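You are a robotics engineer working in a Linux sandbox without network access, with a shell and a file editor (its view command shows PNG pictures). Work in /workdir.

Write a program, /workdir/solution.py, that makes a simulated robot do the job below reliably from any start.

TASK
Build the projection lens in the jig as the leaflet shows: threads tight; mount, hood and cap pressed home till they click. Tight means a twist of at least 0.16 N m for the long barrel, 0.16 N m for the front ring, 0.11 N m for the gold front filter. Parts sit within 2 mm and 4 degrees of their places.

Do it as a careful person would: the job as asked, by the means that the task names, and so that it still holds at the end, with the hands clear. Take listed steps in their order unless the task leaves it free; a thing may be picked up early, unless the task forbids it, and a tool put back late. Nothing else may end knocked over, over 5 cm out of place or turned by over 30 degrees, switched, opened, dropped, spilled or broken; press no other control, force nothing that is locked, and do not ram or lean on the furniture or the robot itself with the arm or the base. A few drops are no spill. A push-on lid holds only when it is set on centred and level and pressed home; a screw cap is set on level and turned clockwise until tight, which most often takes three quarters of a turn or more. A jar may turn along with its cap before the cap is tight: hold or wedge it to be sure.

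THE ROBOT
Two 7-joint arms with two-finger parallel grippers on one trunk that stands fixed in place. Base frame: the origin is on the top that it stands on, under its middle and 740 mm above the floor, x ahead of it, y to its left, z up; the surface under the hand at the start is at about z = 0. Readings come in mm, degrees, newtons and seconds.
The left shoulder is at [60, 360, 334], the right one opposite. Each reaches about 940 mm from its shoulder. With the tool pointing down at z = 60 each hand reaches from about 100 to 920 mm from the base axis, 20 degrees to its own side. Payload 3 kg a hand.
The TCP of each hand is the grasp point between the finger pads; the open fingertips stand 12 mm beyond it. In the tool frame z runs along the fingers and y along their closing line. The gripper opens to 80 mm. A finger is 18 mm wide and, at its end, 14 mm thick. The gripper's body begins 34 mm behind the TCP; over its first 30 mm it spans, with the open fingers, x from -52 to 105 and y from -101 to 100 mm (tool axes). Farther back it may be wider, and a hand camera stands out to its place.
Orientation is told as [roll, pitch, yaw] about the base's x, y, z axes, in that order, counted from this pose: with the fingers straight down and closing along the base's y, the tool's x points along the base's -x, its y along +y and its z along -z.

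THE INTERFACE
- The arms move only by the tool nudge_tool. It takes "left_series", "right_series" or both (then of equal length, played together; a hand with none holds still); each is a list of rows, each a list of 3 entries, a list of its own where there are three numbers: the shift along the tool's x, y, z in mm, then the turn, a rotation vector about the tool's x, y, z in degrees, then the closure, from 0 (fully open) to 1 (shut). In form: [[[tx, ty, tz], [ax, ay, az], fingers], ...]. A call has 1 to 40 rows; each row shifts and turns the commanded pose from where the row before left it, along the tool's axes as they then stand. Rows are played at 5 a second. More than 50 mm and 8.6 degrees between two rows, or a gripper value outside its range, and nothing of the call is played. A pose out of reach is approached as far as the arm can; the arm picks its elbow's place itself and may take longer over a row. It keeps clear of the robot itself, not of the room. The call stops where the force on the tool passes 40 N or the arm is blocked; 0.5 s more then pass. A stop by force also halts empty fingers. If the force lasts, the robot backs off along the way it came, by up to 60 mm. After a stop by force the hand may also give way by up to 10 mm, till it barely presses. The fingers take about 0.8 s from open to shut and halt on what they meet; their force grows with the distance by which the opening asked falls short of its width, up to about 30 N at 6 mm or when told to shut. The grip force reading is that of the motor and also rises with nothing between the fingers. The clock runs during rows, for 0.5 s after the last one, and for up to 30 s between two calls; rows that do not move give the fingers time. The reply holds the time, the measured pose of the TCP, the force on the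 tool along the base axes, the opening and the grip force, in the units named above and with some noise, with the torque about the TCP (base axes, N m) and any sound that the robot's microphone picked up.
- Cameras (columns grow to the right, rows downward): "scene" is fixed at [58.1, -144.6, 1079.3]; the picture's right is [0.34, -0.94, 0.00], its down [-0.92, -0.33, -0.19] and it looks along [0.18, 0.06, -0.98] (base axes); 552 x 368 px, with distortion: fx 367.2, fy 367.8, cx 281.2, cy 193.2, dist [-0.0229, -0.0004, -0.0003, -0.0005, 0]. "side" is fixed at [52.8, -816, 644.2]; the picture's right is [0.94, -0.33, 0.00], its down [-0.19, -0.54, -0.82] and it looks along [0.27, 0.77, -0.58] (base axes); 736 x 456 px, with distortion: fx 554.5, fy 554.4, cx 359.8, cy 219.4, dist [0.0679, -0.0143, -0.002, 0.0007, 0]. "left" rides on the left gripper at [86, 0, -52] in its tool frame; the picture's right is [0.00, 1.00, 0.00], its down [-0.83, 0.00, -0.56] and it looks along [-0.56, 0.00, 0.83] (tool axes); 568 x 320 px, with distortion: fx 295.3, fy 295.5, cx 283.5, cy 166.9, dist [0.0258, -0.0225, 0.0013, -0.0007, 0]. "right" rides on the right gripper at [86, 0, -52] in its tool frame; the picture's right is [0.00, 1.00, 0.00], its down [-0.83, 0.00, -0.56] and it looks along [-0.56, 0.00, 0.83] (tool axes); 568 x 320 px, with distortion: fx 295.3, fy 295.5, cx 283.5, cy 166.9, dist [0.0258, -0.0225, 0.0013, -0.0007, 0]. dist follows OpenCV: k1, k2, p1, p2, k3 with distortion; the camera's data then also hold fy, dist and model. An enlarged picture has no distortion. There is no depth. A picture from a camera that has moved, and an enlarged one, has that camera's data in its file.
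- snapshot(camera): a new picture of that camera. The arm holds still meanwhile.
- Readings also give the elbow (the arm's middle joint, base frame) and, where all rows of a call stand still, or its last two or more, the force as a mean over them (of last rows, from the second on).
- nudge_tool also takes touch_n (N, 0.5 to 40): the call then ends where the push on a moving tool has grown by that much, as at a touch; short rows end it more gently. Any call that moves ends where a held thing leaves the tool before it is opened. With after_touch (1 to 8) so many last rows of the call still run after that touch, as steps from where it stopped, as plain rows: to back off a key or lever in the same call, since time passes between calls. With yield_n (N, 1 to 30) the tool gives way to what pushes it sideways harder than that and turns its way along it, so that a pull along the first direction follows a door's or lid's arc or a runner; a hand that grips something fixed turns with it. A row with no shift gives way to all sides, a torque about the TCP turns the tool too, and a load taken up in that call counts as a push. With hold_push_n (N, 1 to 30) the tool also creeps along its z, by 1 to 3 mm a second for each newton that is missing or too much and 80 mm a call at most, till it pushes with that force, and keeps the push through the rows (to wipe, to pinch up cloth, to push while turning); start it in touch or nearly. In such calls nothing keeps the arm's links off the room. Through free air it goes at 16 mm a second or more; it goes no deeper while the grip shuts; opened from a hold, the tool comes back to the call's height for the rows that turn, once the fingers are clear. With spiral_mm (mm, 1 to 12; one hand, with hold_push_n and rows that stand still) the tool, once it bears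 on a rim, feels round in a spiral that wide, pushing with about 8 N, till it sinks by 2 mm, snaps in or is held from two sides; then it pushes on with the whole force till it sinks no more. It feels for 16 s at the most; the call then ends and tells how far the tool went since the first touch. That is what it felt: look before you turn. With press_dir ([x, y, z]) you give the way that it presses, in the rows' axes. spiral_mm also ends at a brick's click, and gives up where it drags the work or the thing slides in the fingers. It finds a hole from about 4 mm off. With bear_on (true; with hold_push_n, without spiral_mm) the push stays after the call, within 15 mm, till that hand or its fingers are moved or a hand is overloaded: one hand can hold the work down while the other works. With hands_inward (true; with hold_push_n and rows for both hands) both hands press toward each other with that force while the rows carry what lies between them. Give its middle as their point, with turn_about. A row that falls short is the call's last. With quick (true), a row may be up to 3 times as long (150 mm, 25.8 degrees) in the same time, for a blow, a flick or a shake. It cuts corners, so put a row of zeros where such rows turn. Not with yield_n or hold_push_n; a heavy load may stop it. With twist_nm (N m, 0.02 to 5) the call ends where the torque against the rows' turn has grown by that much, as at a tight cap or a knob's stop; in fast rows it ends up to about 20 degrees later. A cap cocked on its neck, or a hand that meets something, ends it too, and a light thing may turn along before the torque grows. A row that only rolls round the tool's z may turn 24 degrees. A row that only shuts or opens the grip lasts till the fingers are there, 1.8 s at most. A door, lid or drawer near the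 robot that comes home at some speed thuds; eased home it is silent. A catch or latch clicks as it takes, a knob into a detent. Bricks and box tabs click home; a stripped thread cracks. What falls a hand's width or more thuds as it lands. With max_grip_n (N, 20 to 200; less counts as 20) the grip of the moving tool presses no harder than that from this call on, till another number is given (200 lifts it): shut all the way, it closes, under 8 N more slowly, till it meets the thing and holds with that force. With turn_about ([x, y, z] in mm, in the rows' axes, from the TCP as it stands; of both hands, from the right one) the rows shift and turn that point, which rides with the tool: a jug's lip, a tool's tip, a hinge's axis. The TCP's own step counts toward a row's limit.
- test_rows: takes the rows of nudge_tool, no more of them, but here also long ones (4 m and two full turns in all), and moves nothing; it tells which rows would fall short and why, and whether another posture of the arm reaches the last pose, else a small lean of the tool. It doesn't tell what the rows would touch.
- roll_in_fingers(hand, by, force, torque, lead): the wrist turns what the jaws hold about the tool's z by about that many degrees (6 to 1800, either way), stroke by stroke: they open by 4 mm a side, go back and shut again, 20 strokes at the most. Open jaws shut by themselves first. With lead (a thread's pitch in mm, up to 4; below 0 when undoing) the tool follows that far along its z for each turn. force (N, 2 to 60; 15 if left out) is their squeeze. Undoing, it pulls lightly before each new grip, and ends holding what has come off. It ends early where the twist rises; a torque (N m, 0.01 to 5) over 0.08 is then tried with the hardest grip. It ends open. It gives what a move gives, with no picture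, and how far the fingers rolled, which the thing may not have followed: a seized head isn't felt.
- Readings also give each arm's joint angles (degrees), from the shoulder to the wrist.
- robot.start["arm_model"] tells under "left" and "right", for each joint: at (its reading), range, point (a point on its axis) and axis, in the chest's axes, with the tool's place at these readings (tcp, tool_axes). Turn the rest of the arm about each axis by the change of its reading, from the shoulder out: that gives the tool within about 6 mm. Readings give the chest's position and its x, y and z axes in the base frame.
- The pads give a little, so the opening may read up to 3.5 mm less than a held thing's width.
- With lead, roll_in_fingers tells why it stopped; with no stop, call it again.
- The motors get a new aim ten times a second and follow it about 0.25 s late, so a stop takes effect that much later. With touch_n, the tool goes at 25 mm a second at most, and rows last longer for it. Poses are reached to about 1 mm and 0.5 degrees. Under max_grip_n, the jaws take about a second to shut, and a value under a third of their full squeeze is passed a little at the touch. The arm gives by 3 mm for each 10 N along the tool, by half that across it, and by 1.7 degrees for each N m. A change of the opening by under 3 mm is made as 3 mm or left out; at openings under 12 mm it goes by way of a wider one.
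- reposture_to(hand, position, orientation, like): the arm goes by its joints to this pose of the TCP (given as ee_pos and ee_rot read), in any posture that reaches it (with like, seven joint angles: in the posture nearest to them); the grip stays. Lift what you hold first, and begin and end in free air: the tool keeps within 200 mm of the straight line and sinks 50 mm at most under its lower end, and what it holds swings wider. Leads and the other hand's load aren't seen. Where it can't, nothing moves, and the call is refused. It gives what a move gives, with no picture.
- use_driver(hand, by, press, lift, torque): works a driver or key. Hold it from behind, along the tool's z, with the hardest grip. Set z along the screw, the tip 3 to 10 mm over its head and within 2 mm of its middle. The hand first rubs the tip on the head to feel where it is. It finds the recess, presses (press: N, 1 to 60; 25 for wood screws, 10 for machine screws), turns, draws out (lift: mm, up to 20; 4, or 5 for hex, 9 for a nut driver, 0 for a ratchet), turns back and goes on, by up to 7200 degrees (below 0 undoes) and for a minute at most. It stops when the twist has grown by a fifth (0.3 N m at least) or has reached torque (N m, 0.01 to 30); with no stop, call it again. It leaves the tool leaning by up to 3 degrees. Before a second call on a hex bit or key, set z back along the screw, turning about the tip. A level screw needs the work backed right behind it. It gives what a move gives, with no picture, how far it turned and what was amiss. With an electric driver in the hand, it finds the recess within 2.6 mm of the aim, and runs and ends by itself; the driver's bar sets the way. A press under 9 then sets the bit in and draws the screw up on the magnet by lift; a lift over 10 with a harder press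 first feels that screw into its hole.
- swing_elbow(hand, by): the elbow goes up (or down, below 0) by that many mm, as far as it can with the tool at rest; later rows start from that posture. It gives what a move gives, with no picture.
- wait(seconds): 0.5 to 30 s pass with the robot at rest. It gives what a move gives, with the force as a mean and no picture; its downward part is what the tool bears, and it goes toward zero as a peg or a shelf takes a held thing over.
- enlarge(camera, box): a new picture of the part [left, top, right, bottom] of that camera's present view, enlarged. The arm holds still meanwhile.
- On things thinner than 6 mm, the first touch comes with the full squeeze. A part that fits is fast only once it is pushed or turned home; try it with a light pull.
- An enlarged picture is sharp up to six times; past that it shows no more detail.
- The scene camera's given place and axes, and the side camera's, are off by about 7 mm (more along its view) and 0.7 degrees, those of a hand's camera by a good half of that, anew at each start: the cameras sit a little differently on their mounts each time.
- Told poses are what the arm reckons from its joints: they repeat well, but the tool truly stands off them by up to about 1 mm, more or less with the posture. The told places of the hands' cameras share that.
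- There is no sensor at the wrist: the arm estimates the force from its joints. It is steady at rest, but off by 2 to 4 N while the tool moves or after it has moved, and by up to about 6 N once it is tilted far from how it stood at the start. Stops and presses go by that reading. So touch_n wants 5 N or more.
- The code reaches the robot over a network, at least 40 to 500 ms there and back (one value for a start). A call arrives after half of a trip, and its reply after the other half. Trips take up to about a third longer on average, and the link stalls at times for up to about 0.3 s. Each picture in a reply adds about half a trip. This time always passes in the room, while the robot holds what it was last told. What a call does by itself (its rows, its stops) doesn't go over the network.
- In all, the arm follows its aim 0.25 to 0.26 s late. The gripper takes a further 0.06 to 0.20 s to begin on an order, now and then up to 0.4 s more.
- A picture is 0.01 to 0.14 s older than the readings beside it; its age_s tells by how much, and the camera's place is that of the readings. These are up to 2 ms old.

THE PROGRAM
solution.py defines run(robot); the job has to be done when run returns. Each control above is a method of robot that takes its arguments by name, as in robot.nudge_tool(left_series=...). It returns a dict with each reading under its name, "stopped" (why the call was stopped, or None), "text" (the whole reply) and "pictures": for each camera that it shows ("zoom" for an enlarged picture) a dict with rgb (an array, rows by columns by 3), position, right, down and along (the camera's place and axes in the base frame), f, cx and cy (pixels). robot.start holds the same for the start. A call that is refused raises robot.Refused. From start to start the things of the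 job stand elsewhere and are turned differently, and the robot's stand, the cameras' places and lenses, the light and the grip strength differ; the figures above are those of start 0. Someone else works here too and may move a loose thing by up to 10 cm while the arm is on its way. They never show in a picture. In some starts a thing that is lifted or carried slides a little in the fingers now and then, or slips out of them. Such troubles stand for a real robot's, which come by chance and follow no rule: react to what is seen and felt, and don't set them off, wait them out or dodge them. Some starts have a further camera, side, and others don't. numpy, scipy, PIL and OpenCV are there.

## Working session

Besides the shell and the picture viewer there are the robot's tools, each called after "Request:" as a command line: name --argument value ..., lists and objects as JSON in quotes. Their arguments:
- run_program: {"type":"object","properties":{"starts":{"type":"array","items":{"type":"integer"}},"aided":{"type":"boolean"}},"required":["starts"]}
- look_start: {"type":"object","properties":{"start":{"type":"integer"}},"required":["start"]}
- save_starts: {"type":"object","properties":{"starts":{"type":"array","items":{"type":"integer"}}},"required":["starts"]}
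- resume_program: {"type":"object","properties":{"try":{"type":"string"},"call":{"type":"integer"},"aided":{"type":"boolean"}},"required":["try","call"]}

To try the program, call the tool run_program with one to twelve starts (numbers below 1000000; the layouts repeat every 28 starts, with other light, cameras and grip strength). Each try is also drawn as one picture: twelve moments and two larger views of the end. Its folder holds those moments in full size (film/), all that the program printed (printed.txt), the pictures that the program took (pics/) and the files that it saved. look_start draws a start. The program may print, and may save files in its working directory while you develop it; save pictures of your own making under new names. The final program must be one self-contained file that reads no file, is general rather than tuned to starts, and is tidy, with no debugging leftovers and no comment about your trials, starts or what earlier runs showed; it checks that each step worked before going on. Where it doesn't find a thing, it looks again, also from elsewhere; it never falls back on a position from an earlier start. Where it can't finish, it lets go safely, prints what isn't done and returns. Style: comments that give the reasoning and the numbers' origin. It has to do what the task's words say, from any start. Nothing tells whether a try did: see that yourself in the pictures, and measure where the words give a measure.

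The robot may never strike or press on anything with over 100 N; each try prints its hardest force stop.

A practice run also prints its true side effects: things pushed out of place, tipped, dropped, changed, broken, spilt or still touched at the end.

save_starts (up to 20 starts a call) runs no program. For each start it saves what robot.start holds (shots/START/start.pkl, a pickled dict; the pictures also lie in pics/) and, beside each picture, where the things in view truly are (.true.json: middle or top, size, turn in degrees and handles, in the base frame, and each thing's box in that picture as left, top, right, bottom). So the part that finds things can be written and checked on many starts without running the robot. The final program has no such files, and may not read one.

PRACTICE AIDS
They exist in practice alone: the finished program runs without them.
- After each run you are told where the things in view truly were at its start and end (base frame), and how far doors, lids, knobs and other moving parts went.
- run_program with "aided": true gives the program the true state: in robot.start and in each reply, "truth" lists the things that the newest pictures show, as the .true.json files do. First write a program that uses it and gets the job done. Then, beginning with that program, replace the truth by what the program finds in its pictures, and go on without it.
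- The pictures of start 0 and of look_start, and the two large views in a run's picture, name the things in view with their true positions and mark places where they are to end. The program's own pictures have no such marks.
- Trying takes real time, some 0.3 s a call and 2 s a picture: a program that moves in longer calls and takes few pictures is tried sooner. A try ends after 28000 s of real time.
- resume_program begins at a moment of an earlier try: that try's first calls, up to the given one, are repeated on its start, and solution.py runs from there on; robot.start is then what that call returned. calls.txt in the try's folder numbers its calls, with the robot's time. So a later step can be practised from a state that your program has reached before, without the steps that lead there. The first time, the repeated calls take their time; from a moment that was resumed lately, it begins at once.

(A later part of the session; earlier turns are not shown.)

```bash
cd /workdir; grep -n "" runs/043_start110/log.txt | sed -n '/put_on long/,$p' | grep -v "test:" | cut -c1-215; for s in 111 114; do grep -n "" runs/043_start$s/log.txt | sed -n '/lower long/,$p' | grep -v "test:" | cut -c1-215; done
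```

```text
415:> put_on long barrel
416:> take <long barrel_ [471.4, -417.6, 0.0, -5.6]>
417:> approach <long barrel_ [471.4, -417.6, 0.0, -5.6]>
418:     #416 t364 r nudg 15  [471.1, -417.4, 101.6] [0.0, -0.2, -5.7] F [0.2, 0.2, 0.1] T (-0.10, 0.05, 0.15) w 63.10    
419:  < approach (R, [471.4, -417.6, 25.0, -5.6, 0.0])
420:     truth long barrel (474.00, -419.00, 25.00) (-4.00, 54.00) yaw -5.00 tilt 92 rel [-2.8, -1.3, 76.6]
421:     fit long barrel_ [472.2, -418.1, 0.5, -4.1] 0.66 misfit 0.48
422:     #418 t365 r nudg 1  [472.4, -418.3, 87.4] [-0.2, 0.2, -4.3] F [0.3, -0.6, 0.3] T (-0.07, 0.00, 0.31) w 63.10    
423:     #419 t371 r nudg 25 {'touch_n': 5.0} [472.4, -418.6, 25.8] [-0.2, 0.1, -4.3] F [0.4, -0.7, 0.4] T (-0.02, 0.07, 0.24) w 63.10    
424:     #420 t373 r nudg 2  [472.2, -418.7, 26.3] [-0.1, 0.1, -4.3] F [-0.2, 0.9, 2.8] T (-0.17, 0.29, 0.27) w 46.40    
425:     #421 t374 r nudg 2  [471.8, -418.2, 55.1] [-0.1, -0.1, -4.3] F [0.1, 0.9, -0.9] T (-0.12, -0.11, 0.32) w 46.40    
426:  hold [0.0, 0.0, 25.8] 0.00 0
427:     truth long barrel (473.00, -418.00, 55.00) (27.00, 83.00) yaw -48.00 tilt 91 rel [-1.2, 0.3, 0.1]
428:> set_down
429:     #424 t376 r nudg 9  [472.9, -411.0, 50.9] [0.0, -0.1, -51.7] F [-0.9, -0.2, -1.4] T (-0.21, -0.18, 0.08) w 46.40    
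430:     #425 t378 r nudg 9 {'touch_n': 5.0} [472.1, -411.4, 33.1] [0.0, 0.0, -52.1] F [0.3, 0.2, -0.8] T (-0.04, -0.11, 0.27) w 46.40    
431:     #426 t381 r nudg 11 {'touch_n': 5.0} [472.6, -411.3, 26.6] [0.0, 0.0, -52.1] F [0.1, -0.4, 1.3] T (-0.06, -0.12, 0.27) w 46.40   stopped in row 9 (right hand): the force on the tool changed 
432:     #427 t382 r nudg 2  [472.6, -411.3, 26.6] [0.0, 0.0, -52.1] F [-0.5, 0.6, 1.5] T (-0.14, -0.16, 0.22) w 62.30    
433:     #428 t384 r nudg 4  [472.0, -411.3, 102.0] [0.0, 0.0, -52.1] F [-0.4, -0.6, -0.1] T (-0.13, -0.10, 0.13) w 62.30    
434:> take <long barrel_ [472.0, -411.0, 0.5, -52.0]>
435:> approach <long barrel_ [472.0, -411.0, 0.5, -52.0]>
436:     #430 t386 r nudg 9  [523.6, -476.6, 78.1] [0.1, 45.0, -51.8] F [1.3, -1.0, 0.7] T (-0.16, -0.07, 0.18) w 62.30    
437:  < approach (R, [490.5, -434.7, 25.5, -52.0, 45.0])
438:     truth long barrel (472.00, -415.00, 25.00) (-9.00, 59.00) yaw 20.00 tilt 93 rel [19.2, -2.6, 94.3]
439:     fit long barrel_ [472.2, -413.4, 0.5, -56.5] 0.63 misfit 0.63
440:     #432 t387 r nudg 1  [513.4, -475.8, 70.2] [0.0, 44.9, -56.6] F [1.6, -0.5, 0.8] T (-0.09, 0.11, 0.25) w 62.30    
441:     #433 t393 r nudg 26 {'touch_n': 5.0} [489.1, -438.1, 25.7] [-0.1, 45.0, -56.6] F [2.3, 0.1, 0.1] T (-0.12, -0.09, 0.32) w 62.30    
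442:     #434 t394 r nudg 2  [489.0, -438.2, 25.7] [0.0, 45.0, -56.6] F [2.3, 0.3, -0.2] T (-0.14, -0.10, 0.33) w 46.00    
443:     #435 t396 r nudg 2  [488.6, -438.6, 55.1] [-0.1, 44.9, -56.6] F [1.9, 0.6, -1.4] T (-0.13, 0.08, 0.24) w 46.00    
444:  hold [3.3, -0.0, 38.9] 0.00 45
445:     truth long barrel (472.00, -415.00, 55.00) (21.00, 88.00) yaw 22.00 tilt 92 rel [20.4, -0.8, 20.4]
446:> set_down
447:     #438 t401 r nudg 18  [496.2, -436.2, 103.8] [-0.1, -46.8, -9.9] F [0.2, 2.2, -2.5] T (-0.30, -0.12, 0.05) w 46.00    
448:     #439 t404 r nudg 10 {'touch_n': 5.0} [496.2, -436.3, 85.7] [0.1, -47.2, -10.1] F [-0.4, 0.9, -1.7] T (-0.05, -0.17, 0.18) w 46.00    
449:     #440 t407 r nudg 10 {'touch_n': 5.0} [495.6, -435.9, 76.4] [0.2, -47.2, -10.1] F [0.7, 1.7, 1.1] T (-0.07, -0.10, -0.09) w 46.00   stopped in row 10 (right hand): the force on the tool change 
450:     #441 t408 r nudg 2  [496.8, -435.7, 76.4] [0.2, -47.2, -10.1] F [-0.1, 1.4, 1.1] T (-0.06, 0.02, -0.11) w 61.90    
451:     #442 t409 r nudg 3  [456.2, -429.2, 114.0] [0.2, -47.2, -10.1] F [0.6, 2.1, 0.1] T (-0.06, -0.07, 0.03) w 61.90    
452:> take <long barrel [497.0, -436.0, 0.5, -9.9]>
453:> approach <long barrel [497.0, -436.0, 0.5, -9.9]>
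454:     #444 t412 r nudg 11  [497.1, -435.9, 135.4] [0.0, 0.4, 29.9] F [0.3, 0.7, -0.3] T (-0.35, -0.11, 0.09) w 61.90    
455:  < approach (R, [497.0, -436.0, 80.5, 30.0, 0.0])
456:     truth long barrel (497.00, -437.00, 48.00) (0.00, 95.00) yaw 159.00 tilt 0 rel [0.0, -0.9, 87.4]
457:     fit long barrel [497.0, -434.9, 0.5, -9.9] 0.45 misfit 0.63
458:     #446 t413 r nudg 1  [497.0, -434.3, 123.6] [-0.1, 0.0, 30.1] F [-0.3, -0.2, 0.0] T (-0.18, 0.03, 0.25) w 61.90    
459:     #447 t417 r nudg 18 {'touch_n': 5.0} [497.6, -434.8, 80.3] [-0.1, 0.1, 30.1] F [0.7, -0.1, 0.9] T (-0.09, -0.01, 0.01) w 61.90    
460:     #448 t418 r nudg 2  [497.7, -434.9, 80.4] [-0.1, 0.1, 30.1] F [0.4, -0.1, 0.6] T (-0.19, 0.01, 0.01) w 46.70    
461:     #449 t419 r nudg 2  [496.7, -434.7, 110.5] [-0.1, 0.1, 30.1] F [-0.3, -0.1, -0.6] T (0.10, -0.09, 0.23) w 46.70    
462:  hold [0.5, 0.0, 79.9] -39.85 0
463:     truth long barrel (495.00, -436.00, 78.00) (30.00, 126.00) yaw 159.00 tilt 0 rel [2.1, -0.2, 32.5]
464:> lower long barrel
465:     #452 t423 r nudg 16  [339.2, -16.6, 205.7] [0.3, -0.1, 63.7] F [0.0, 0.2, -0.6] T (-0.09, -0.08, 0.15) w 46.70    
466:     truth long barrel (339.00, -18.00, 173.00) (125.00, 221.00) yaw -168.00 tilt 0 rel [1.4, -0.6, 32.7]
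467:     #454 t424 r nudg 2  [339.3, -16.9, 191.4] [0.2, -0.1, 63.7] F [0.7, 0.8, -0.4] T (-0.11, -0.12, 0.14) w 46.70    
468:     #455 t433 r nudg 40 {'touch_n': 5.0} [338.8, -16.8, 152.3] [0.1, 0.0, 96.1] F [0.3, 0.3, -0.8] T (-0.12, -0.02, 0.10) w 46.70    
469:     #456 t436 r nudg 40 {'touch_n': 5.0} [338.8, -16.4, 140.3] [-0.1, 0.1, 94.8] F [-0.3, 0.2, -0.7] T (0.04, -0.15, 0.15) w 46.70   stopped in row 14 (right hand): the force on the tool change 
470:     #457 t437 r nudg 1  [338.9, -16.2, 139.5] [-0.1, 0.1, 95.8] F [0.5, 0.3, -0.2] T (-0.13, -0.16, 0.28) w 46.70    
471:     #458 t439 r nudg 40 {'touch_n': 5.0} [338.8, -16.9, 137.2] [0.2, 0.1, 132.9] F [0.4, 1.0, -0.8] T (-0.08, 0.01, 0.13) w 46.70   stopped in row 7 (right hand): the force on the tool changed 
472:     #459 t440 r nudg 2  [339.3, -17.0, 137.3] [0.2, 0.1, 120.1] F [-0.3, -0.6, -1.7] T (0.08, -0.22, 0.03) w 46.70    
473:     #460 t448 r nudg 39 {'touch_n': 5.0} [339.6, -17.4, 101.3] [-0.2, -0.1, 83.7] F [1.2, 0.3, -2.3] T (-0.21, 0.19, 0.26) w 46.70  HEARD pop stopped in row 36 (right hand): the force on the tool change 
474:     #461 t449 r nudg 2  [339.7, -17.3, 101.3] [-0.2, -0.1, 83.7] F [1.2, 0.4, -0.1] T (-0.26, 0.13, 0.29) w 62.70  HEARD snap  
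475:> inspect R long barrel 20.50
476:     #462 t450 r nudg 2  [339.9, -17.2, 156.0] [-0.2, -0.2, 83.7] F [-0.4, 1.4, 0.5] T (-0.22, -0.20, 0.23) w 62.70    
477:     truth blue lens cell (340.00, -19.00, 99.00) (91.00, 108.00) yaw -169.00 tilt 0 rel [2.0, -0.1, 57.0]
478:     fit long barrel [339.4, -17.9, 21.0, -0.1] 0.46 misfit 0.69
479:  < inspect ([-0.5, 0.5], 0.46)
480:> fasten long barrel
481:> screw R long barrel
482:     #464 t451 r nudg 4  [339.3, -17.8, 101.1] [-0.1, 0.0, 83.7] F [0.7, 0.1, 0.9] T (-0.13, 0.01, 0.16) w 62.70    
483:     #465 t456 r roll 0 {'by': 1440.0, 'force': 6, 'torque': 0.15, 'lead': 1.0} [340.1, -18.4, 101.3] [-0.1, 0.3, 33.6] F [0.5, 1.4, 0.5] T (-0.06, 0.02, 0.16) w 46.70 50.00 HEARD pop it has come off its thread 
484:     #466 t469 r roll 0 {'by': 1440.0, 'force': 6, 'torque': 0.15, 'lead': 1.0} [340.0, -19.4, 101.5] [0.3, -0.1, 173.5] F [1.1, 0.5, 1.0] T (-0.07, 0.24, 0.32) w 46.70 40.00  it has come off its thread and is s
485:     #467 t487 r roll 0 {'by': 1440.0, 'force': 6, 'torque': 0.15, 'lead': 1.0} [340.2, -19.2, 100.8] [0.0, 0.3, 24.0] F [1.9, 0.8, 0.5] T (-0.08, 0.03, 0.28) w 46.40 330.00  it has come off its thread and is st
486:     #468 t488 r nudg 2  [340.2, -19.1, 100.7] [0.0, 0.3, 24.0] F [1.2, 0.2, 0.1] T (-0.11, 0.01, 0.26) w 62.30    
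487:     #469 t488 r nudg 1  [339.9, -17.8, 98.6] [0.0, 0.3, 24.0] F [0.9, 0.8, 0.4] T (-0.14, -0.02, 0.23) w 62.30    
488:     #470 t497 r roll 0 {'by': 120, 'force': 15, 'torque': 0.24, 'lead': 1.0} [339.0, -19.2, 98.2] [-0.2, 0.0, -96.2] F [0.7, -0.1, 0.7] T (-0.12, -0.14, 0.31) w 70.30 120.00   
489:     #471 t498 r nudg 2  [338.8, -19.1, 98.2] [0.3, 0.2, -96.2] F [0.6, 0.0, -0.5] T (-0.04, -0.11, 0.24) w 62.30    
490:     #472 t498 r nudg 1  [339.5, -18.1, 98.0] [0.3, 0.1, -96.2] F [-0.5, 0.6, 0.0] T (-0.05, -0.12, 0.18) w 62.30    
491:     #473 t515 r roll 0 {'by': 120, 'force': 15, 'torque': 0.24, 'lead': 1.0} [339.8, -19.3, 98.2] [0.1, 0.1, -96.2] F [0.5, 0.2, -0.9] T (-0.03, 0.02, 0.23) w 70.70 120.00   
492:     #474 t516 r nudg 2  [340.0, -19.3, 98.1] [0.1, 0.1, -96.2] F [0.5, 0.4, 0.3] T (-0.01, 0.01, 0.27) w 62.70    
493:     #475 t517 r nudg 1  [339.3, -18.2, 98.3] [0.0, 0.1, -96.2] F [0.2, 1.0, 0.0] T (-0.21, 0.01, 0.30) w 62.70    
494:     #476 t533 r roll 0 {'by': 120, 'force': 15, 'torque': 0.24, 'lead': 1.0} [339.5, -19.9, 98.0] [0.1, 0.1, -96.2] F [0.7, 0.0, -0.6] T (-0.02, -0.13, 0.05) w 71.10 120.00   
495:     #477 t534 r nudg 2  [339.5, -19.8, 97.9] [0.0, 0.1, -96.2] F [0.6, 1.2, 0.8] T (-0.24, -0.17, 0.07) w 63.10    
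496:     #478 t535 r nudg 1  [339.1, -17.7, 98.2] [0.0, 0.2, -96.2] F [0.2, 1.2, -0.5] T (-0.26, 0.02, 0.14) w 63.10    
497:     #479 t552 r roll 0 {'by': 120, 'force': 15, 'torque': 0.24, 'lead': 1.0} [340.0, -20.1, 97.6] [-0.1, 0.1, -96.2] F [-0.1, 0.1, 0.0] T (-0.06, -0.04, 0.16) w 71.40 120.00   
498:     #480 t553 r nudg 2  [339.9, -20.1, 97.7] [-0.1, 0.1, -96.2] F [0.7, 0.3, -0.2] T (-0.05, 0.03, 0.15) w 62.30    
499:     #481 t554 r nudg 1  [339.2, -17.8, 98.6] [-0.2, 0.1, -96.2] F [0.5, -0.7, -0.1] T (0.00, 0.04, 0.18) w 62.30    
500:     #482 t578 r roll 0 {'by': 120, 'force': 15, 'torque': 0.24, 'lead': 1.0} [339.2, -19.4, 98.0] [0.1, 0.2, -36.3] F [-0.5, 1.0, -0.2] T (-0.23, -0.14, 0.29) w 70.30 120.00   
501:     #483 t580 r nudg 2  [339.2, -19.4, 98.0] [0.1, 0.2, -36.3] F [-0.6, 1.1, -0.1] T (-0.24, -0.14, 0.29) w 62.30    
502:     #484 t580 r nudg 1  [339.1, -18.6, 98.2] [0.0, 0.2, -36.3] F [-0.6, 1.2, -0.1] T (-0.09, -0.15, 0.31) w 62.30    
503:     #485 t595 r roll 0 {'by': 120, 'force': 15, 'torque': 0.24, 'lead': 1.0} [340.5, -19.6, 97.5] [0.1, 0.2, -28.8] F [0.8, 0.0, 0.4] T (-0.15, -0.02, 0.16) w 69.90 42.00  the twist at the wrist rose to the tor
504:     #486 t596 r nudg 2  [340.5, -19.6, 97.4] [0.1, 0.2, -28.8] F [0.9, 0.0, 0.3] T (-0.15, -0.02, 0.16) w 62.70    
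505:!! screw the long barrel does not come tight
506:!! fasten the long barrel does not come tight
507:> withdraw
508:     #488 t602 r nudg 23  [498.7, -480.8, 350.2] [0.2, 0.0, -0.1] F [0.4, 0.7, 0.7] T (-0.11, 0.00, 0.15) w 62.70    
336:> lower long barrel
337:     #401 t426 r nudg 16  [387.4, 78.0, 204.7] [0.1, -0.1, 66.2] F [-1.4, 1.2, -2.8] T (0.01, -0.07, -0.04) w 46.80    
338:     truth long barrel (387.00, 78.00, 173.00) (125.00, 221.00) yaw -165.00 tilt 0 rel [0.2, 0.3, 31.7]
339:     #403 t426 r nudg 2  [387.6, 78.4, 190.2] [0.1, 0.0, 66.2] F [-1.6, 0.1, -1.1] T (0.11, -0.15, -0.16) w 46.80    
340:     #404 t432 r nudg 40 {'touch_n': 5.0} [388.2, 78.4, 168.8] [-0.2, 0.3, 60.1] F [-1.9, 0.0, -0.1] T (0.20, -0.09, -0.24) w 46.80   stopped in row 25 (right hand): the force on the tool change 
341:     #405 t433 r nudg 2  [388.5, 77.7, 168.8] [-0.1, 0.0, 50.3] F [-0.9, 1.2, -1.1] T (0.20, -0.19, -0.19) w 46.80    
342:     #406 t434 r nudg 40 {'touch_n': 5.0} [389.3, 77.3, 169.1] [0.1, 0.0, 62.5] F [-1.5, 0.6, -0.2] T (0.10, -0.14, -0.14) w 46.80   stopped in row 3 (right hand): the force on the tool changed 
343:     #407 t435 r nudg 1  [388.9, 77.5, 171.4] [0.1, 0.0, 62.6] F [-2.0, 0.2, -1.0] T (0.17, -0.15, -0.18) w 46.80    
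344:     #408 t436 r nudg 3  [387.0, 76.1, 172.9] [0.0, -0.1, 82.0] F [-2.0, -0.5, -1.1] T (0.26, -0.27, -0.13) w 46.80    
345:     #409 t438 r nudg 40 {'touch_n': 5.0} [387.6, 76.2, 168.1] [-0.1, -0.4, 70.6] F [-1.8, 0.1, -0.2] T (0.09, -0.25, -0.13) w 46.80   stopped in row 8 (right hand): the force on the tool changed 
346:     #410 t440 r nudg 3  [387.3, 76.8, 168.7] [-0.2, 0.1, 50.6] F [-1.1, 0.6, -2.1] T (0.09, -0.09, -0.21) w 46.80    
347:     #411 t441 r nudg 40 {'touch_n': 5.0} [389.0, 76.5, 168.1] [-0.2, -0.2, 69.9] F [-2.1, 1.7, -1.2] T (0.03, -0.10, -0.15) w 46.80   stopped in row 4 (right hand): the force on the tool changed 
348:     #412 t442 r nudg 1  [388.8, 76.3, 171.3] [-0.3, -0.2, 69.8] F [-1.6, 1.3, -3.0] T (0.08, -0.12, -0.27) w 46.80    
349:     #413 t443 r nudg 1  [387.1, 79.4, 171.3] [0.3, -0.2, 74.3] F [-0.2, -0.5, -1.3] T (0.11, -0.21, -0.29) w 46.80    
350:     #414 t445 r nudg 40 {'touch_n': 5.0} [388.1, 80.1, 168.1] [-0.1, 0.1, 68.0] F [-1.3, 1.0, -0.8] T (0.02, 0.03, -0.22) w 46.80   stopped in row 7 (right hand): the force on the tool changed 
351:     #415 t445 r nudg 1  [387.9, 79.9, 171.1] [-0.2, 0.0, 68.0] F [-1.4, -0.9, -1.9] T (0.25, -0.14, -0.23) w 46.80    
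352:     #416 t446 r nudg 1  [385.1, 78.0, 172.2] [0.1, 0.3, 74.2] F [0.6, 0.9, -1.9] T (0.01, -0.05, -0.08) w 46.80    
353:     #417 t448 r nudg 40 {'touch_n': 5.0} [386.4, 78.7, 168.1] [-0.4, -0.3, 67.5] F [-1.2, -1.0, -0.5] T (0.19, -0.01, -0.09) w 46.80   stopped in row 7 (right hand): the force on the tool changed 
354:     #418 t449 r nudg 1  [386.4, 78.5, 170.7] [0.3, -0.3, 67.5] F [-0.5, 0.9, -2.1] T (0.02, -0.07, -0.10) w 46.80    
355:     #419 t450 r nudg 1  [389.2, 78.8, 172.6] [0.1, 0.0, 74.3] F [-1.0, 0.8, -1.0] T (0.15, -0.08, -0.16) w 46.80    
356:     #420 t458 r nudg 40 {'touch_n': 5.0} [388.8, 77.8, 131.2] [-0.2, 0.3, 138.2] F [-2.3, -0.5, -1.3] T (0.25, -0.21, -0.15) w 46.80    
357:     #421 t463 r nudg 35 {'touch_n': 5.0} [389.0, 78.1, 110.4] [-0.5, 0.4, 132.4] F [-0.6, 0.9, -1.9] T (0.06, -0.04, -0.10) w 46.80   stopped in row 23 (right hand): the force on the tool change 
358:     #422 t464 r nudg 1  [390.0, 78.6, 110.2] [0.2, 0.1, 130.5] F [-1.1, 0.8, -0.8] T (-0.05, -0.14, -0.08) w 46.80    
359:     #423 t467 r nudg 14 {'touch_n': 5.0} [390.1, 79.3, 99.4] [-0.1, 0.0, 72.1] F [-1.1, 1.2, 0.6] T (0.20, -0.19, -0.04) w 46.80   stopped in row 13 (right hand): the force on the tool change 
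360:     #424 t468 r nudg 2  [390.2, 79.3, 99.4] [-0.1, 0.0, 71.6] F [-1.5, 0.2, 0.3] T (0.23, -0.23, -0.08) w 62.70    
361:> inspect R long barrel 20.50
362:     #425 t469 r nudg 2  [389.9, 79.1, 155.3] [-0.1, -0.1, 71.6] F [-1.3, 0.5, 0.5] T (0.07, -0.29, -0.18) w 62.70    
363:     truth blue lens cell (390.00, 79.00, 99.00) (91.00, 108.00) yaw -136.00 tilt 0 rel [0.2, -0.0, 56.3]
364:     fit long barrel [389.1, 79.7, 19.9, -0.3] 0.46 misfit 0.70
365:  < inspect ([0.8, 0.2], 0.46)
366:!! put_on the long barrel is not seated
367:> withdraw
368:     #428 t475 r nudg 24  [499.9, -480.5, 349.2] [-0.1, 0.2, 0.2] F [-0.7, 0.5, 0.3] T (0.03, -0.02, -0.17) w 62.70    
531:> lower long barrel
532:     #713 t618 r nudg 20  [386.1, -19.4, 204.7] [0.4, 0.1, 59.3] F [-0.9, -0.2, -0.1] T (0.33, -0.10, -0.14) w 47.00    
533:     truth long barrel (386.00, -20.00, 173.00) (126.00, 221.00) yaw -122.00 tilt 0 rel [0.5, -0.4, 31.7]
534:     #715 t619 r nudg 2  [387.8, -20.7, 189.7] [-0.4, 0.1, 58.8] F [-2.7, 0.7, -1.8] T (0.07, -0.25, 0.00) w 47.00    
535:     #716 t628 r nudg 40 {'touch_n': 5.0} [387.6, -20.6, 150.2] [0.0, 0.1, 91.2] F [-2.1, -0.2, -0.3] T (0.09, 0.00, 0.10) w 47.00    
536:     #717 t636 r nudg 40 {'touch_n': 5.0} [387.7, -20.8, 116.2] [-0.4, -0.3, 80.5] F [-1.3, 3.8, 0.1] T (-0.32, -0.03, 0.00) w 47.00   stopped in row 37 (right hand): the force on the tool change 
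537:     #718 t637 r nudg 1  [388.4, -20.0, 116.2] [0.0, 0.1, 75.0] F [-0.3, 2.0, 0.5] T (-0.25, -0.01, -0.10) w 47.00    
538:     #719 t641 r nudg 20 {'touch_n': 5.0} [389.4, -20.7, 99.6] [-0.1, 0.0, 72.3] F [-1.6, 0.8, 1.9] T (0.05, 0.16, -0.03) w 47.00  HEARD pop stopped in row 18 (right hand): the force on the tool change 
539:     #720 t642 r nudg 2  [389.4, -20.8, 99.6] [-0.1, 0.0, 72.3] F [-0.8, 0.4, 1.5] T (0.04, 0.08, -0.01) w 63.00  HEARD snap  
540:> inspect R long barrel 20.50
541:     #721 t643 r nudg 2  [388.8, -20.6, 154.8] [-0.1, 0.0, 72.4] F [-0.2, 0.7, 0.5] T (0.14, -0.15, -0.13) w 63.00    
542:     truth blue lens cell (389.00, -20.00, 99.00) (91.00, 108.00) yaw 45.00 tilt 0 rel [-0.6, 0.1, 55.8]
543:     fit long barrel [388.9, -19.2, 19.5, -0.0] 0.44 misfit 0.62
544:  < inspect ([-0.5, -0.6], 0.44)
545:!! put_on the long barrel is not seated
546:> withdraw
547:     #724 t648 r nudg 22  [499.9, -480.0, 349.3] [-0.2, -0.1, -0.1] F [-0.3, 0.6, 0.1] T (-0.02, 0.05, -0.02) w 63.00    
```

```bash
cd /workdir; wc -l dev/p*.py dev/tail.py; cat dev/p0_head.py dev/p1_parts.py dev/p2_motion.py
```

```text
   19 dev/p0_head.py
   80 dev/p1_parts.py
  274 dev/p2_motion.py
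  143 dev/p3_vision.py
  242 dev/p4_survey.py
  455 dev/p5_job.py
   80 dev/tail.py
 1293 total
"""Builds the projection lens in its jig, in the order that the leaflet shows.

The hand cameras find the parts, the jig and the leaflet, and each camera is calibrated on the jig. Every part
is looked at again just before it is gripped, lowered by touch, and measured once it is in place. Clicks are
counted by ear and threads are tightened by torque. Units are mm, degrees, N and N m, in the base frame.
"""

import dataclasses
import functools
import itertools
import math
import re

import cv2
import numpy as np
from scipy import ndimage
from scipy.optimize import least_squares
from scipy.spatial.transform import Rotation

# --------------------------------------------------------------------------- the things of the job

# Sizes and colours are measured in calibrated close-ups. A colour is told against the blue mat beside it, so
# that light and colour cast drop out: log brightness, log red over green, log blue over green.
BLACK, SILVER, WHITE = (-0.60, 0.30, -0.20), (0.48, 0.30, -0.21), (0.58, 0.32, -0.25)
GOLD, RED, ORANGE = (0.0, 0.53, -1.02), (-0.18, 1.19, -0.27), (0.0, 0.86, -0.91)
GREEN, BLUE = (-0.18, -0.42, -0.75), (-0.09, -0.11, 0.36)
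PURPLE_GLASS, BLUE_GLASS = (-0.05, 0.45, 0.26), (-0.08, 0.11, 0.16)
TEAL_GLASS, GREY_GLASS = (-0.05, -0.09, -0.16), (-0.27, 0.23, 0.01)
SHADE, DEEP_SHADE = (-0.35, 0.05, -0.02), (-0.95, 0.06, -0.03)      # the mat, seen through a ring


@dataclasses.dataclass(frozen=True)
class Part:
    """Heights count from the part's foot as it stands on the table, which is also how it goes into the lens."""
    name: str
    joint: str          # how it is put on: stack, slide, screw or click
    radius: float
    height: float
    grip: float         # height of the TCP; the fingertips then stay clear of whatever the part sits on
    width: float        # what the jaws read on it
    seat: float         # height of its foot in the finished lens
    travel: float       # how far above that it first comes to rest: on its thread or on its catch
    rims: tuple         # radius and height of the circles that show as edges from above
    paint: tuple        # radius, height and colour of circles on its faces


def cell(name, seat, colour, glass):
    return Part(name, "stack", 20, 16.5, 17.5, 39.2, seat, 0, ((19.9, 15.9), (16.7, 15.7), (13.8, 11.6)),
                ((18.4, 16.4, colour), (8, 12, glass)))


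def spacer(seat):
    return Part("spacer ring", "stack", 20, 14.5, 17.5, 39.2, seat, 0, ((19.9, 13.9), (16.7, 13.8), (13.7, 9.6)),
                ((18.4, 14.4, SILVER), (3, 9, SHADE)))


MOUNT = Part("square mount", "click", 20, 20, 19, 39.2, 10, 1.3, ((19.3, 19.4), (16.7, 19.4), (12.7, 15.1)),
             ((18.2, 19.8, SILVER), (7, 15, GREY_GLASS), (24.5, 5, SILVER)))
BARREL = Part("long barrel", "screw", 27, 95, 80, 46.6, 17.5, 3, ((23.3, 94.5), (17.5, 94.5)), ((20.5, 95, BLACK),))
FILTER = Part("gold front filter", "screw", 26, 14, 17.5, 50.9, 116, 1.7, ((25.6, 13.2), (20.9, 12.9)),
              ((23.3, 13.5, GOLD), (15, 13, PURPLE_GLASS)))
HOOD = Part("lens hood", "click", 29.5, 28, 22, 58.5, 120, 1.5, ((29.1, 27.6), (26.2, 27.2)),
            ((27.8, 28, BLACK), (8, 0, DEEP_SHADE)))
CAP = Part("white cap", "click", 29, 15, 18, 57.2, 142, 1.3, ((28.6, 14.3), (23, 15)), ((26, 14.8, WHITE), (15, 14.5, WHITE)))

# The leaflet's steps 2 to 17. Each cell and spacer has a spigot that sinks 4.5 mm into the one below.
STEPS = (
    MOUNT,
    cell("gold cell", 25.5, GOLD, PURPLE_GLASS),
    spacer(37.5),
    cell("red cell", 47.5, RED, BLUE_GLASS),
    Part("aperture stop", "stack", 20, 14.5, 17.5, 39.2, 59.5, 0, ((19.9, 13.8), (16.8, 13.5), (6.9, 8.6)),
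         ((18.4, 14.4, BLACK), (11, 9, BLACK))),
    cell("green cell", 69.5, GREEN, PURPLE_GLASS),
    spacer(81.5),
    cell("blue cell", 91.5, BLUE, TEAL_GLASS),
    BARREL,
    Part("aperture ring", "slide", 27.5, 16, 15, 53.2, 27, 0, ((26.8, 15.6), (23.7, 15)), ((25.3, 15.8, SILVER), (8, 0, SHADE))),
    Part("orange trim ring", "slide", 27.5, 11, 14, 53.2, 43, 0, ((26.9, 10.5), (23.7, 10)), ((25.2, 11, ORANGE), (8, 0, SHADE))),
    Part("focus ring", "slide", 28, 44, 38, 55.3, 54, 0, ((27.4, 43.6), (23.7, 43)), ((25.7, 43.5, BLACK), (8, 10, DEEP_SHADE))),
    Part("front ring", "screw", 27.5, 21, 18, 53.8, 99, 3, ((26.7, 20.1), (23.2, 19.7), (17.6, 15.6)),
         ((25.3, 21, BLACK), (20, 16.3, BLACK))),
    FILTER,
    HOOD,
    CAP,
)

# The barrel on its side rests on the flange and on the far end of the tube, so its axis dips toward that end.
LYING_BARREL = dataclasses.replace(BARREL, height=54, grip=25, rims=(), paint=())
TUBE_RADIUS, FLANGE_LENGTH, BAND_LENGTH, BARREL_DIP = 23.7, 9.5, 12.0, 2.0
MOUNT_HALF, MOUNT_PLATE = 27.0, 5.0
PITCH = 1.0                     # of all three threads

JIG_PLATE = np.array([54.0, 64.0])                  # half sizes
FRAME_TOP = 15.1
FRAME_OUTER, FRAME_INNER = 35.3, 27.3               # half sizes of the pale frame round the pocket
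TOWER_RADIUS = 31.0
LEAFLET_WIDTH, LEAFLET_TOP, LEAFLET_SLOPE = 420.0, 275.0, math.radians(61)



class Trouble(Exception):
    """The job cannot go on."""


class Mishap(Trouble):
    """A part is not where or how it should be; a new look at the table and a new try may mend that."""


# --------------------------------------------------------------------------- poses

# A pose is (x, y, z, yaw, lean). The lean is a turn about the fingers' closing line; a positive
# one raises the camera, and at 34 degrees the camera looks straight down.
FINGERS_DOWN = np.diag([-1.0, 1.0, -1.0])
CAMERA_AT = np.array([86.0, 0.0, -52.0])
CAMERA_TILT = 34.2
TIP = 12.0                      # the fingertips stand this far beyond the TCP
TOUCH = 5.0                     # the least force that stands out from the reading's own error


def unit(degrees):
    return np.array([math.cos(math.radians(degrees)), math.sin(math.radians(degrees))])


def bearing(v):
    return math.degrees(math.atan2(v[1], v[0]))


def wrap(degrees, period=360.0):
    return (degrees + period / 2) % period - period / 2


def about_z(degrees):
    """The matrix of a turn about z, or one for each of many turns."""
    c, s = np.cos(np.radians(degrees)), np.sin(np.radians(degrees))
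    return np.stack([c, -s, 0 * c, s, c, 0 * c, 0 * c, 0 * c, 0 * c + 1], -1).reshape(np.shape(degrees) + (3, 3))


def tool_axes(pose):
    angles = np.asarray(pose)[..., [4, 3]]
    return Rotation.from_euler("yz", angles, degrees=True).as_matrix() @ FINGERS_DOWN


def shifted(pose, by):
    out = np.array(pose, float)
    out[:len(by)] += by
    return out


def backed(pose, mm):
    """The pose drawn back along the fingers."""
    return shifted(pose, -mm * tool_axes(pose)[:, 2])


def raised(pose, z):
    return np.r_[pose[:2], z, pose[3:]]


def between(a, b, mm, degrees):
    """Poses from a (left out) to b, at most so far apart."""
    n = max(1, math.ceil(np.linalg.norm(b[:3] - a[:3]) / mm), math.ceil(np.linalg.norm(b[3:] - a[3:]) / degrees))
    return [a + (b - a) * (i + 1) / n for i in range(n)]


def densified(poses, mm, degrees):
    return [p for a, b in zip(poses, poses[1:]) for p in between(a, b, mm, degrees)]


# --------------------------------------------------------------------------- the room

def box_points(xs, ys, zs, step):
    """Points on the faces of a box."""
    axes = [np.linspace(lo, hi, max(2, math.ceil(abs(hi - lo) / step) + 1)) for lo, hi in (xs, ys, zs)]
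    grid = np.stack(np.meshgrid(*axes, indexing="ij"), -1).reshape(-1, 3)
    return grid[((grid == [xs[0], ys[0], zs[0]]) | (grid == [xs[1], ys[1], zs[1]])).any(1)]


# The palm and the camera fill the span that the robot's description gives for the gripper's body.
PALM = np.vstack([box_points((-45, 45), (-101, 101), (-34, -44), 18), box_points((-52, 52), (-101, 101), (-45, -105), 30),
                  box_points((45, 106), (-24, 24), (-34, -80), 22)])


def finger_points(opening):
    """A finger is 18 mm wide and 14 mm thick at its end; it thickens toward the palm."""
    one = np.vstack([box_points((-9, 9), (0, 14), (TIP, -10), 9), box_points((-11, 11), (0, 26), (-16, -34), 13)])
    one[:, 1] += opening / 2
    return np.vstack([one, one * [1, -1, 1]])


def solid_distance(across, up):
    """Distance to a solid, given the distances outside its outline and above its top."""
    return np.hypot(np.maximum(across, 0), np.maximum(up, 0)) + np.minimum(np.maximum(across, up), 0)


class Room:
    """What the arms must keep clear of. The robot itself only keeps clear of its own body."""

    def __init__(self):
        self.table = None           # two corners; a wall rises behind its far edge
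        self.leaflet = None         # x, y, z and yaw of the middle of its foot
        self.jig = None             # x, y, z and yaw
        self.tower = 0.0            # top of what stands in the jig
        self.things = []

    def distance(self, points, without=()):
        """Distance from each point to the nearest thing that stands on the table."""
        xy, z = points[..., :2], points[..., 2]
        d = self.table[1, 0] - xy[..., 0]
        local = (xy - self.leaflet[:2]) @ about_z(self.leaflet[3])[:2, :2]
        face = np.maximum(z * math.cos(LEAFLET_SLOPE) - local[..., 0] * math.sin(LEAFLET_SLOPE), z - LEAFLET_TOP)
        d = np.minimum(d, solid_distance(abs(local[..., 1]) - LEAFLET_WIDTH / 2 - 5, face))
        if "jig" not in without:
            local = abs((xy - self.jig[:2]) @ about_z(self.jig[3])[:2, :2]) - JIG_PLATE
            d = np.minimum(d, solid_distance(local.max(-1), z - FRAME_TOP))
            d = np.minimum(d, solid_distance(np.linalg.norm(xy - self.jig[:2], axis=-1) - TOWER_RADIUS, z - self.tower))
        for thing in self.things:
            if thing not in without:
                d = np.minimum(d, solid_distance(thing.outside(xy), z - thing.top))
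        return d

    def clearance(self, arm, poses, opening, load=None, without=()):
        """Least room around the hand, the wrist and the load (points in the tool's frame) over these poses."""
        poses = np.atleast_2d(poses)
        axes = tool_axes(poses)
        local = np.vstack([PALM, finger_points(opening)] + ([] if load is None else [load]))
        points = poses[:, None, :3] + local @ axes.transpose(0, 2, 1)
        room = self.distance(points, without).min()
        # The wrist, as balls: its last joint lies 207 mm behind the TCP and 88 mm toward the shoulder.
        along = axes[:, :, 2]
        inward = np.r_[arm.base, 334.0] - poses[:, :3]
        inward -= along * (inward * along).sum(1, keepdims=True)
        inward /= np.linalg.norm(inward, axis=1, keepdims=True)
        side = np.cross(along, inward)
        balls = np.stack([poses[:, :3] - back * along + off * inward + out * side for back, off, out in
                          ((135, 0, 0), (207, 0, 0), (207, 88, 0), (207, 88, 60), (207, 88, -60))], 1)
        room = min(room, self.distance(balls, without).min() - 58, balls[..., 2].min() - 58)
        # Low grasps bring the palm within a few mm of the table on purpose; only contact counts there.
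        return -1.0 if points[:, :len(PALM), 2].min() < 1.0 else room


# --------------------------------------------------------------------------- one arm

class Listener:
    """Passes calls on to the robot and keeps count of the catches that hold, by the sounds in its replies."""

    def __init__(self, robot):
        self.robot, self.start, self.clicks = robot, robot.start, 0

    def __getattr__(self, name):
        def call(**arguments):
            reply = getattr(self.robot, name)(**arguments)
            heard = str(reply.get("heard"))
            self.clicks += heard.count("snap") - heard.count("pop")
            return reply
        return call


class Arm:
    """Keeps track of the commanded pose and turns poses into rows."""

    def __init__(self, robot, name):
        self.robot, self.name = robot, name
        self.side = 1 if name == "left" else -1
        self.base = np.array(robot.start["arm_model"][name]["point"][0][:2]) + robot.start["chest position"][:2]
        self.opening = 80.0
        self.lens = np.zeros(6)     # how the camera truly sits on its mount; see Picture
        self.jig = None             # the jig's pose as this arm reckons it; the two differ by about 1 mm
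        self.aim, self.aim_axes = np.zeros(5), FINGERS_DOWN
        self.note(robot.start, lost=True)

    def note(self, reply, lost=False):
        """Take in a reply. After a stop or a push the commanded pose is only known to be near the measured one."""
        self.reply = reply
        self.at = np.array(reply[self.name + "_ee_pos"], float)
        self.axes = Rotation.from_euler("xyz", reply[self.name + "_ee_rot"], degrees=True).as_matrix() @ FINGERS_DOWN
        self.force = np.array(reply[self.name + "_ft_force"], float)
        self.width = reply[self.name + "_grip_width"]
        if lost:
            # The last joint tells how far the yaw is wound.
            self.aim[3] = bearing(self.at[:2] - self.base) + self.side * reply[self.name + "_joint angles"][6]
            self.follow(1.0)
            self.readings = 0
        return reply

    def follow(self, share):
        """Move the belief about the commanded pose by that share toward the measured pose."""
        turn = Rotation.from_matrix(self.axes @ self.aim_axes.T).as_rotvec()
        self.aim_axes = axes = Rotation.from_rotvec(share * turn).as_matrix() @ self.aim_axes
        yaw = self.aim[3] + wrap(bearing(axes[:, 1]) - 90 - self.aim[3])
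        lean = math.degrees(math.atan2(axes[2, 0], -axes[2, 2]))
        self.aim = np.r_[self.aim[:3] + share * (self.at - self.aim[:3]), yaw, lean]

    def rows(self, poses):
        at, axes, rows = self.aim[:3], self.aim_axes, []
        for pose in poses:
            new = tool_axes(pose)
            turn = Rotation.from_matrix(axes.T @ new).as_rotvec(degrees=True)
            rows.append([(axes.T @ (pose[:3] - at)).tolist(), turn.tolist(), 1 - self.opening / 80])
            at, axes = pose[:3], new
        return rows

    def play(self, poses, **options):
        """One row for each pose. Tells whether all were played to their end."""
        for i in range(0, len(poses), 40):
            part = poses[i:i + 40]
            reply = self.robot.nudge_tool(**{self.name + "_series": self.rows(part)}, **options)
            self.aim, self.aim_axes = np.array(part[-1], float), tool_axes(part[-1])
            cut = bool(reply["stopped"]) or "out of reach" in reply["text"]
            self.note(reply, lost=cut)
            if cut:
                return False
        return True

    def line(self, *poses, step=30.0):
        """Straight moves through free air, step mm a row. Rows are relative and a push leaves the commanded pose
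        up to 10 mm beyond the measured one, so each such move also serves to find out where the command stands."""
        done = self.play(densified([self.aim, *poses], step, 7.0))
        if done:
            self.readings = 1 if np.linalg.norm(self.at - self.aim[:3]) > 1.5 else self.readings + 1
            self.follow(1 / min(self.readings, 3))
        return done

    def feel(self, pose, step):
        """Go toward the pose, step mm a row; tells whether something was touched on the way."""
        return not self.play(between(self.aim, pose, step, 3.0), touch_n=TOUCH)

    def grip(self, opening):
        self.opening = float(np.clip(opening, 0, 80))
        self.play([self.aim] * 2)

    def roll(self, degrees, force, torque):
        """Turn what lies between the fingers clockwise down a thread. Tells how far, and whether it met that torque."""
        reply = self.note(self.robot.roll_in_fingers(hand=self.name, by=degrees, force=force, torque=torque, lead=PITCH), lost=True)
        self.opening = self.width
        return reply.get("fingers rolled", 0), "twist" in (reply["stopped"] or "")

    def falls_short(self, poses):
        """Which of these poses the hand would miss on its way through them, for a joint's end or the robot's body."""
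        text = self.robot.test_rows(**{self.name + "_series": self.rows(poses)})["text"]
        if "every row is in reach" in text:
            return []
        listed = re.search(r"fall short: row (\d+(?:, \d+)*)", text)
        return [int(row) - 1 for row in listed[1].split(",")] if listed else [0]

    def yaw_near(self, xy, yaw):
        """The same yaw, wound to the middle of the last joint's range, and how far off that middle it is.
        The joint runs 164 degrees either way from a yaw 45 degrees inward of the arm's own bearing."""
        middle = bearing(np.asarray(xy) - self.base) - 45 * self.side
        return middle + wrap(yaw - middle), abs(wrap(yaw - middle))

    def swing(self, a, b):
        """Poses from a to b on an arc around the arm's base, which a straight line might cut."""
        def polar(p):
            return np.r_[np.linalg.norm(p[:2] - self.base), bearing(p[:2] - self.base), p[2:]]
        n = max(1, math.ceil(np.linalg.norm(b[:2] - a[:2]) / 120), math.ceil(abs(b[3] - a[3]) / 90))
        steps = [polar(a) + (polar(b) - polar(a)) * (i + 1) / n for i in range(n)]
        return [np.r_[self.base + s[0] * unit(s[1]), s[2:]] for s in steps]

    def ways(self, a, b):
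        """Ways from a to b, the plainest first: higher and higher, turning on the way, before or after it."""
        def roomy(p, z):
            # The elbow folds up fully when the hand is within about 300 mm of the base.
            out = p[:2] - self.base
            return np.r_[self.base + out * max(1, 340 / np.linalg.norm(out)), z, p[3:]]
        low = max(a[2], b[2], 85.0)         # above every loose part, even one that has been moved
        for z in [low] + [z for z in (110, 160, 220, 290, 360) if z > low + 20]:
            up, over = roomy(a, z), roomy(b, z)
            yield [up] + self.swing(up, over) + [b]
            if abs(a[3] - b[3]) + abs(a[4] - b[4]) > 20:
                hub = (up + over) / 2
                hub[0] = max(hub[0], 340)
                before, after = np.r_[hub[:3], a[3:]], np.r_[hub[:3], b[3:]]
                yield [up] + self.swing(up, before) + self.swing(before, after) + self.swing(after, over) + [b]
```

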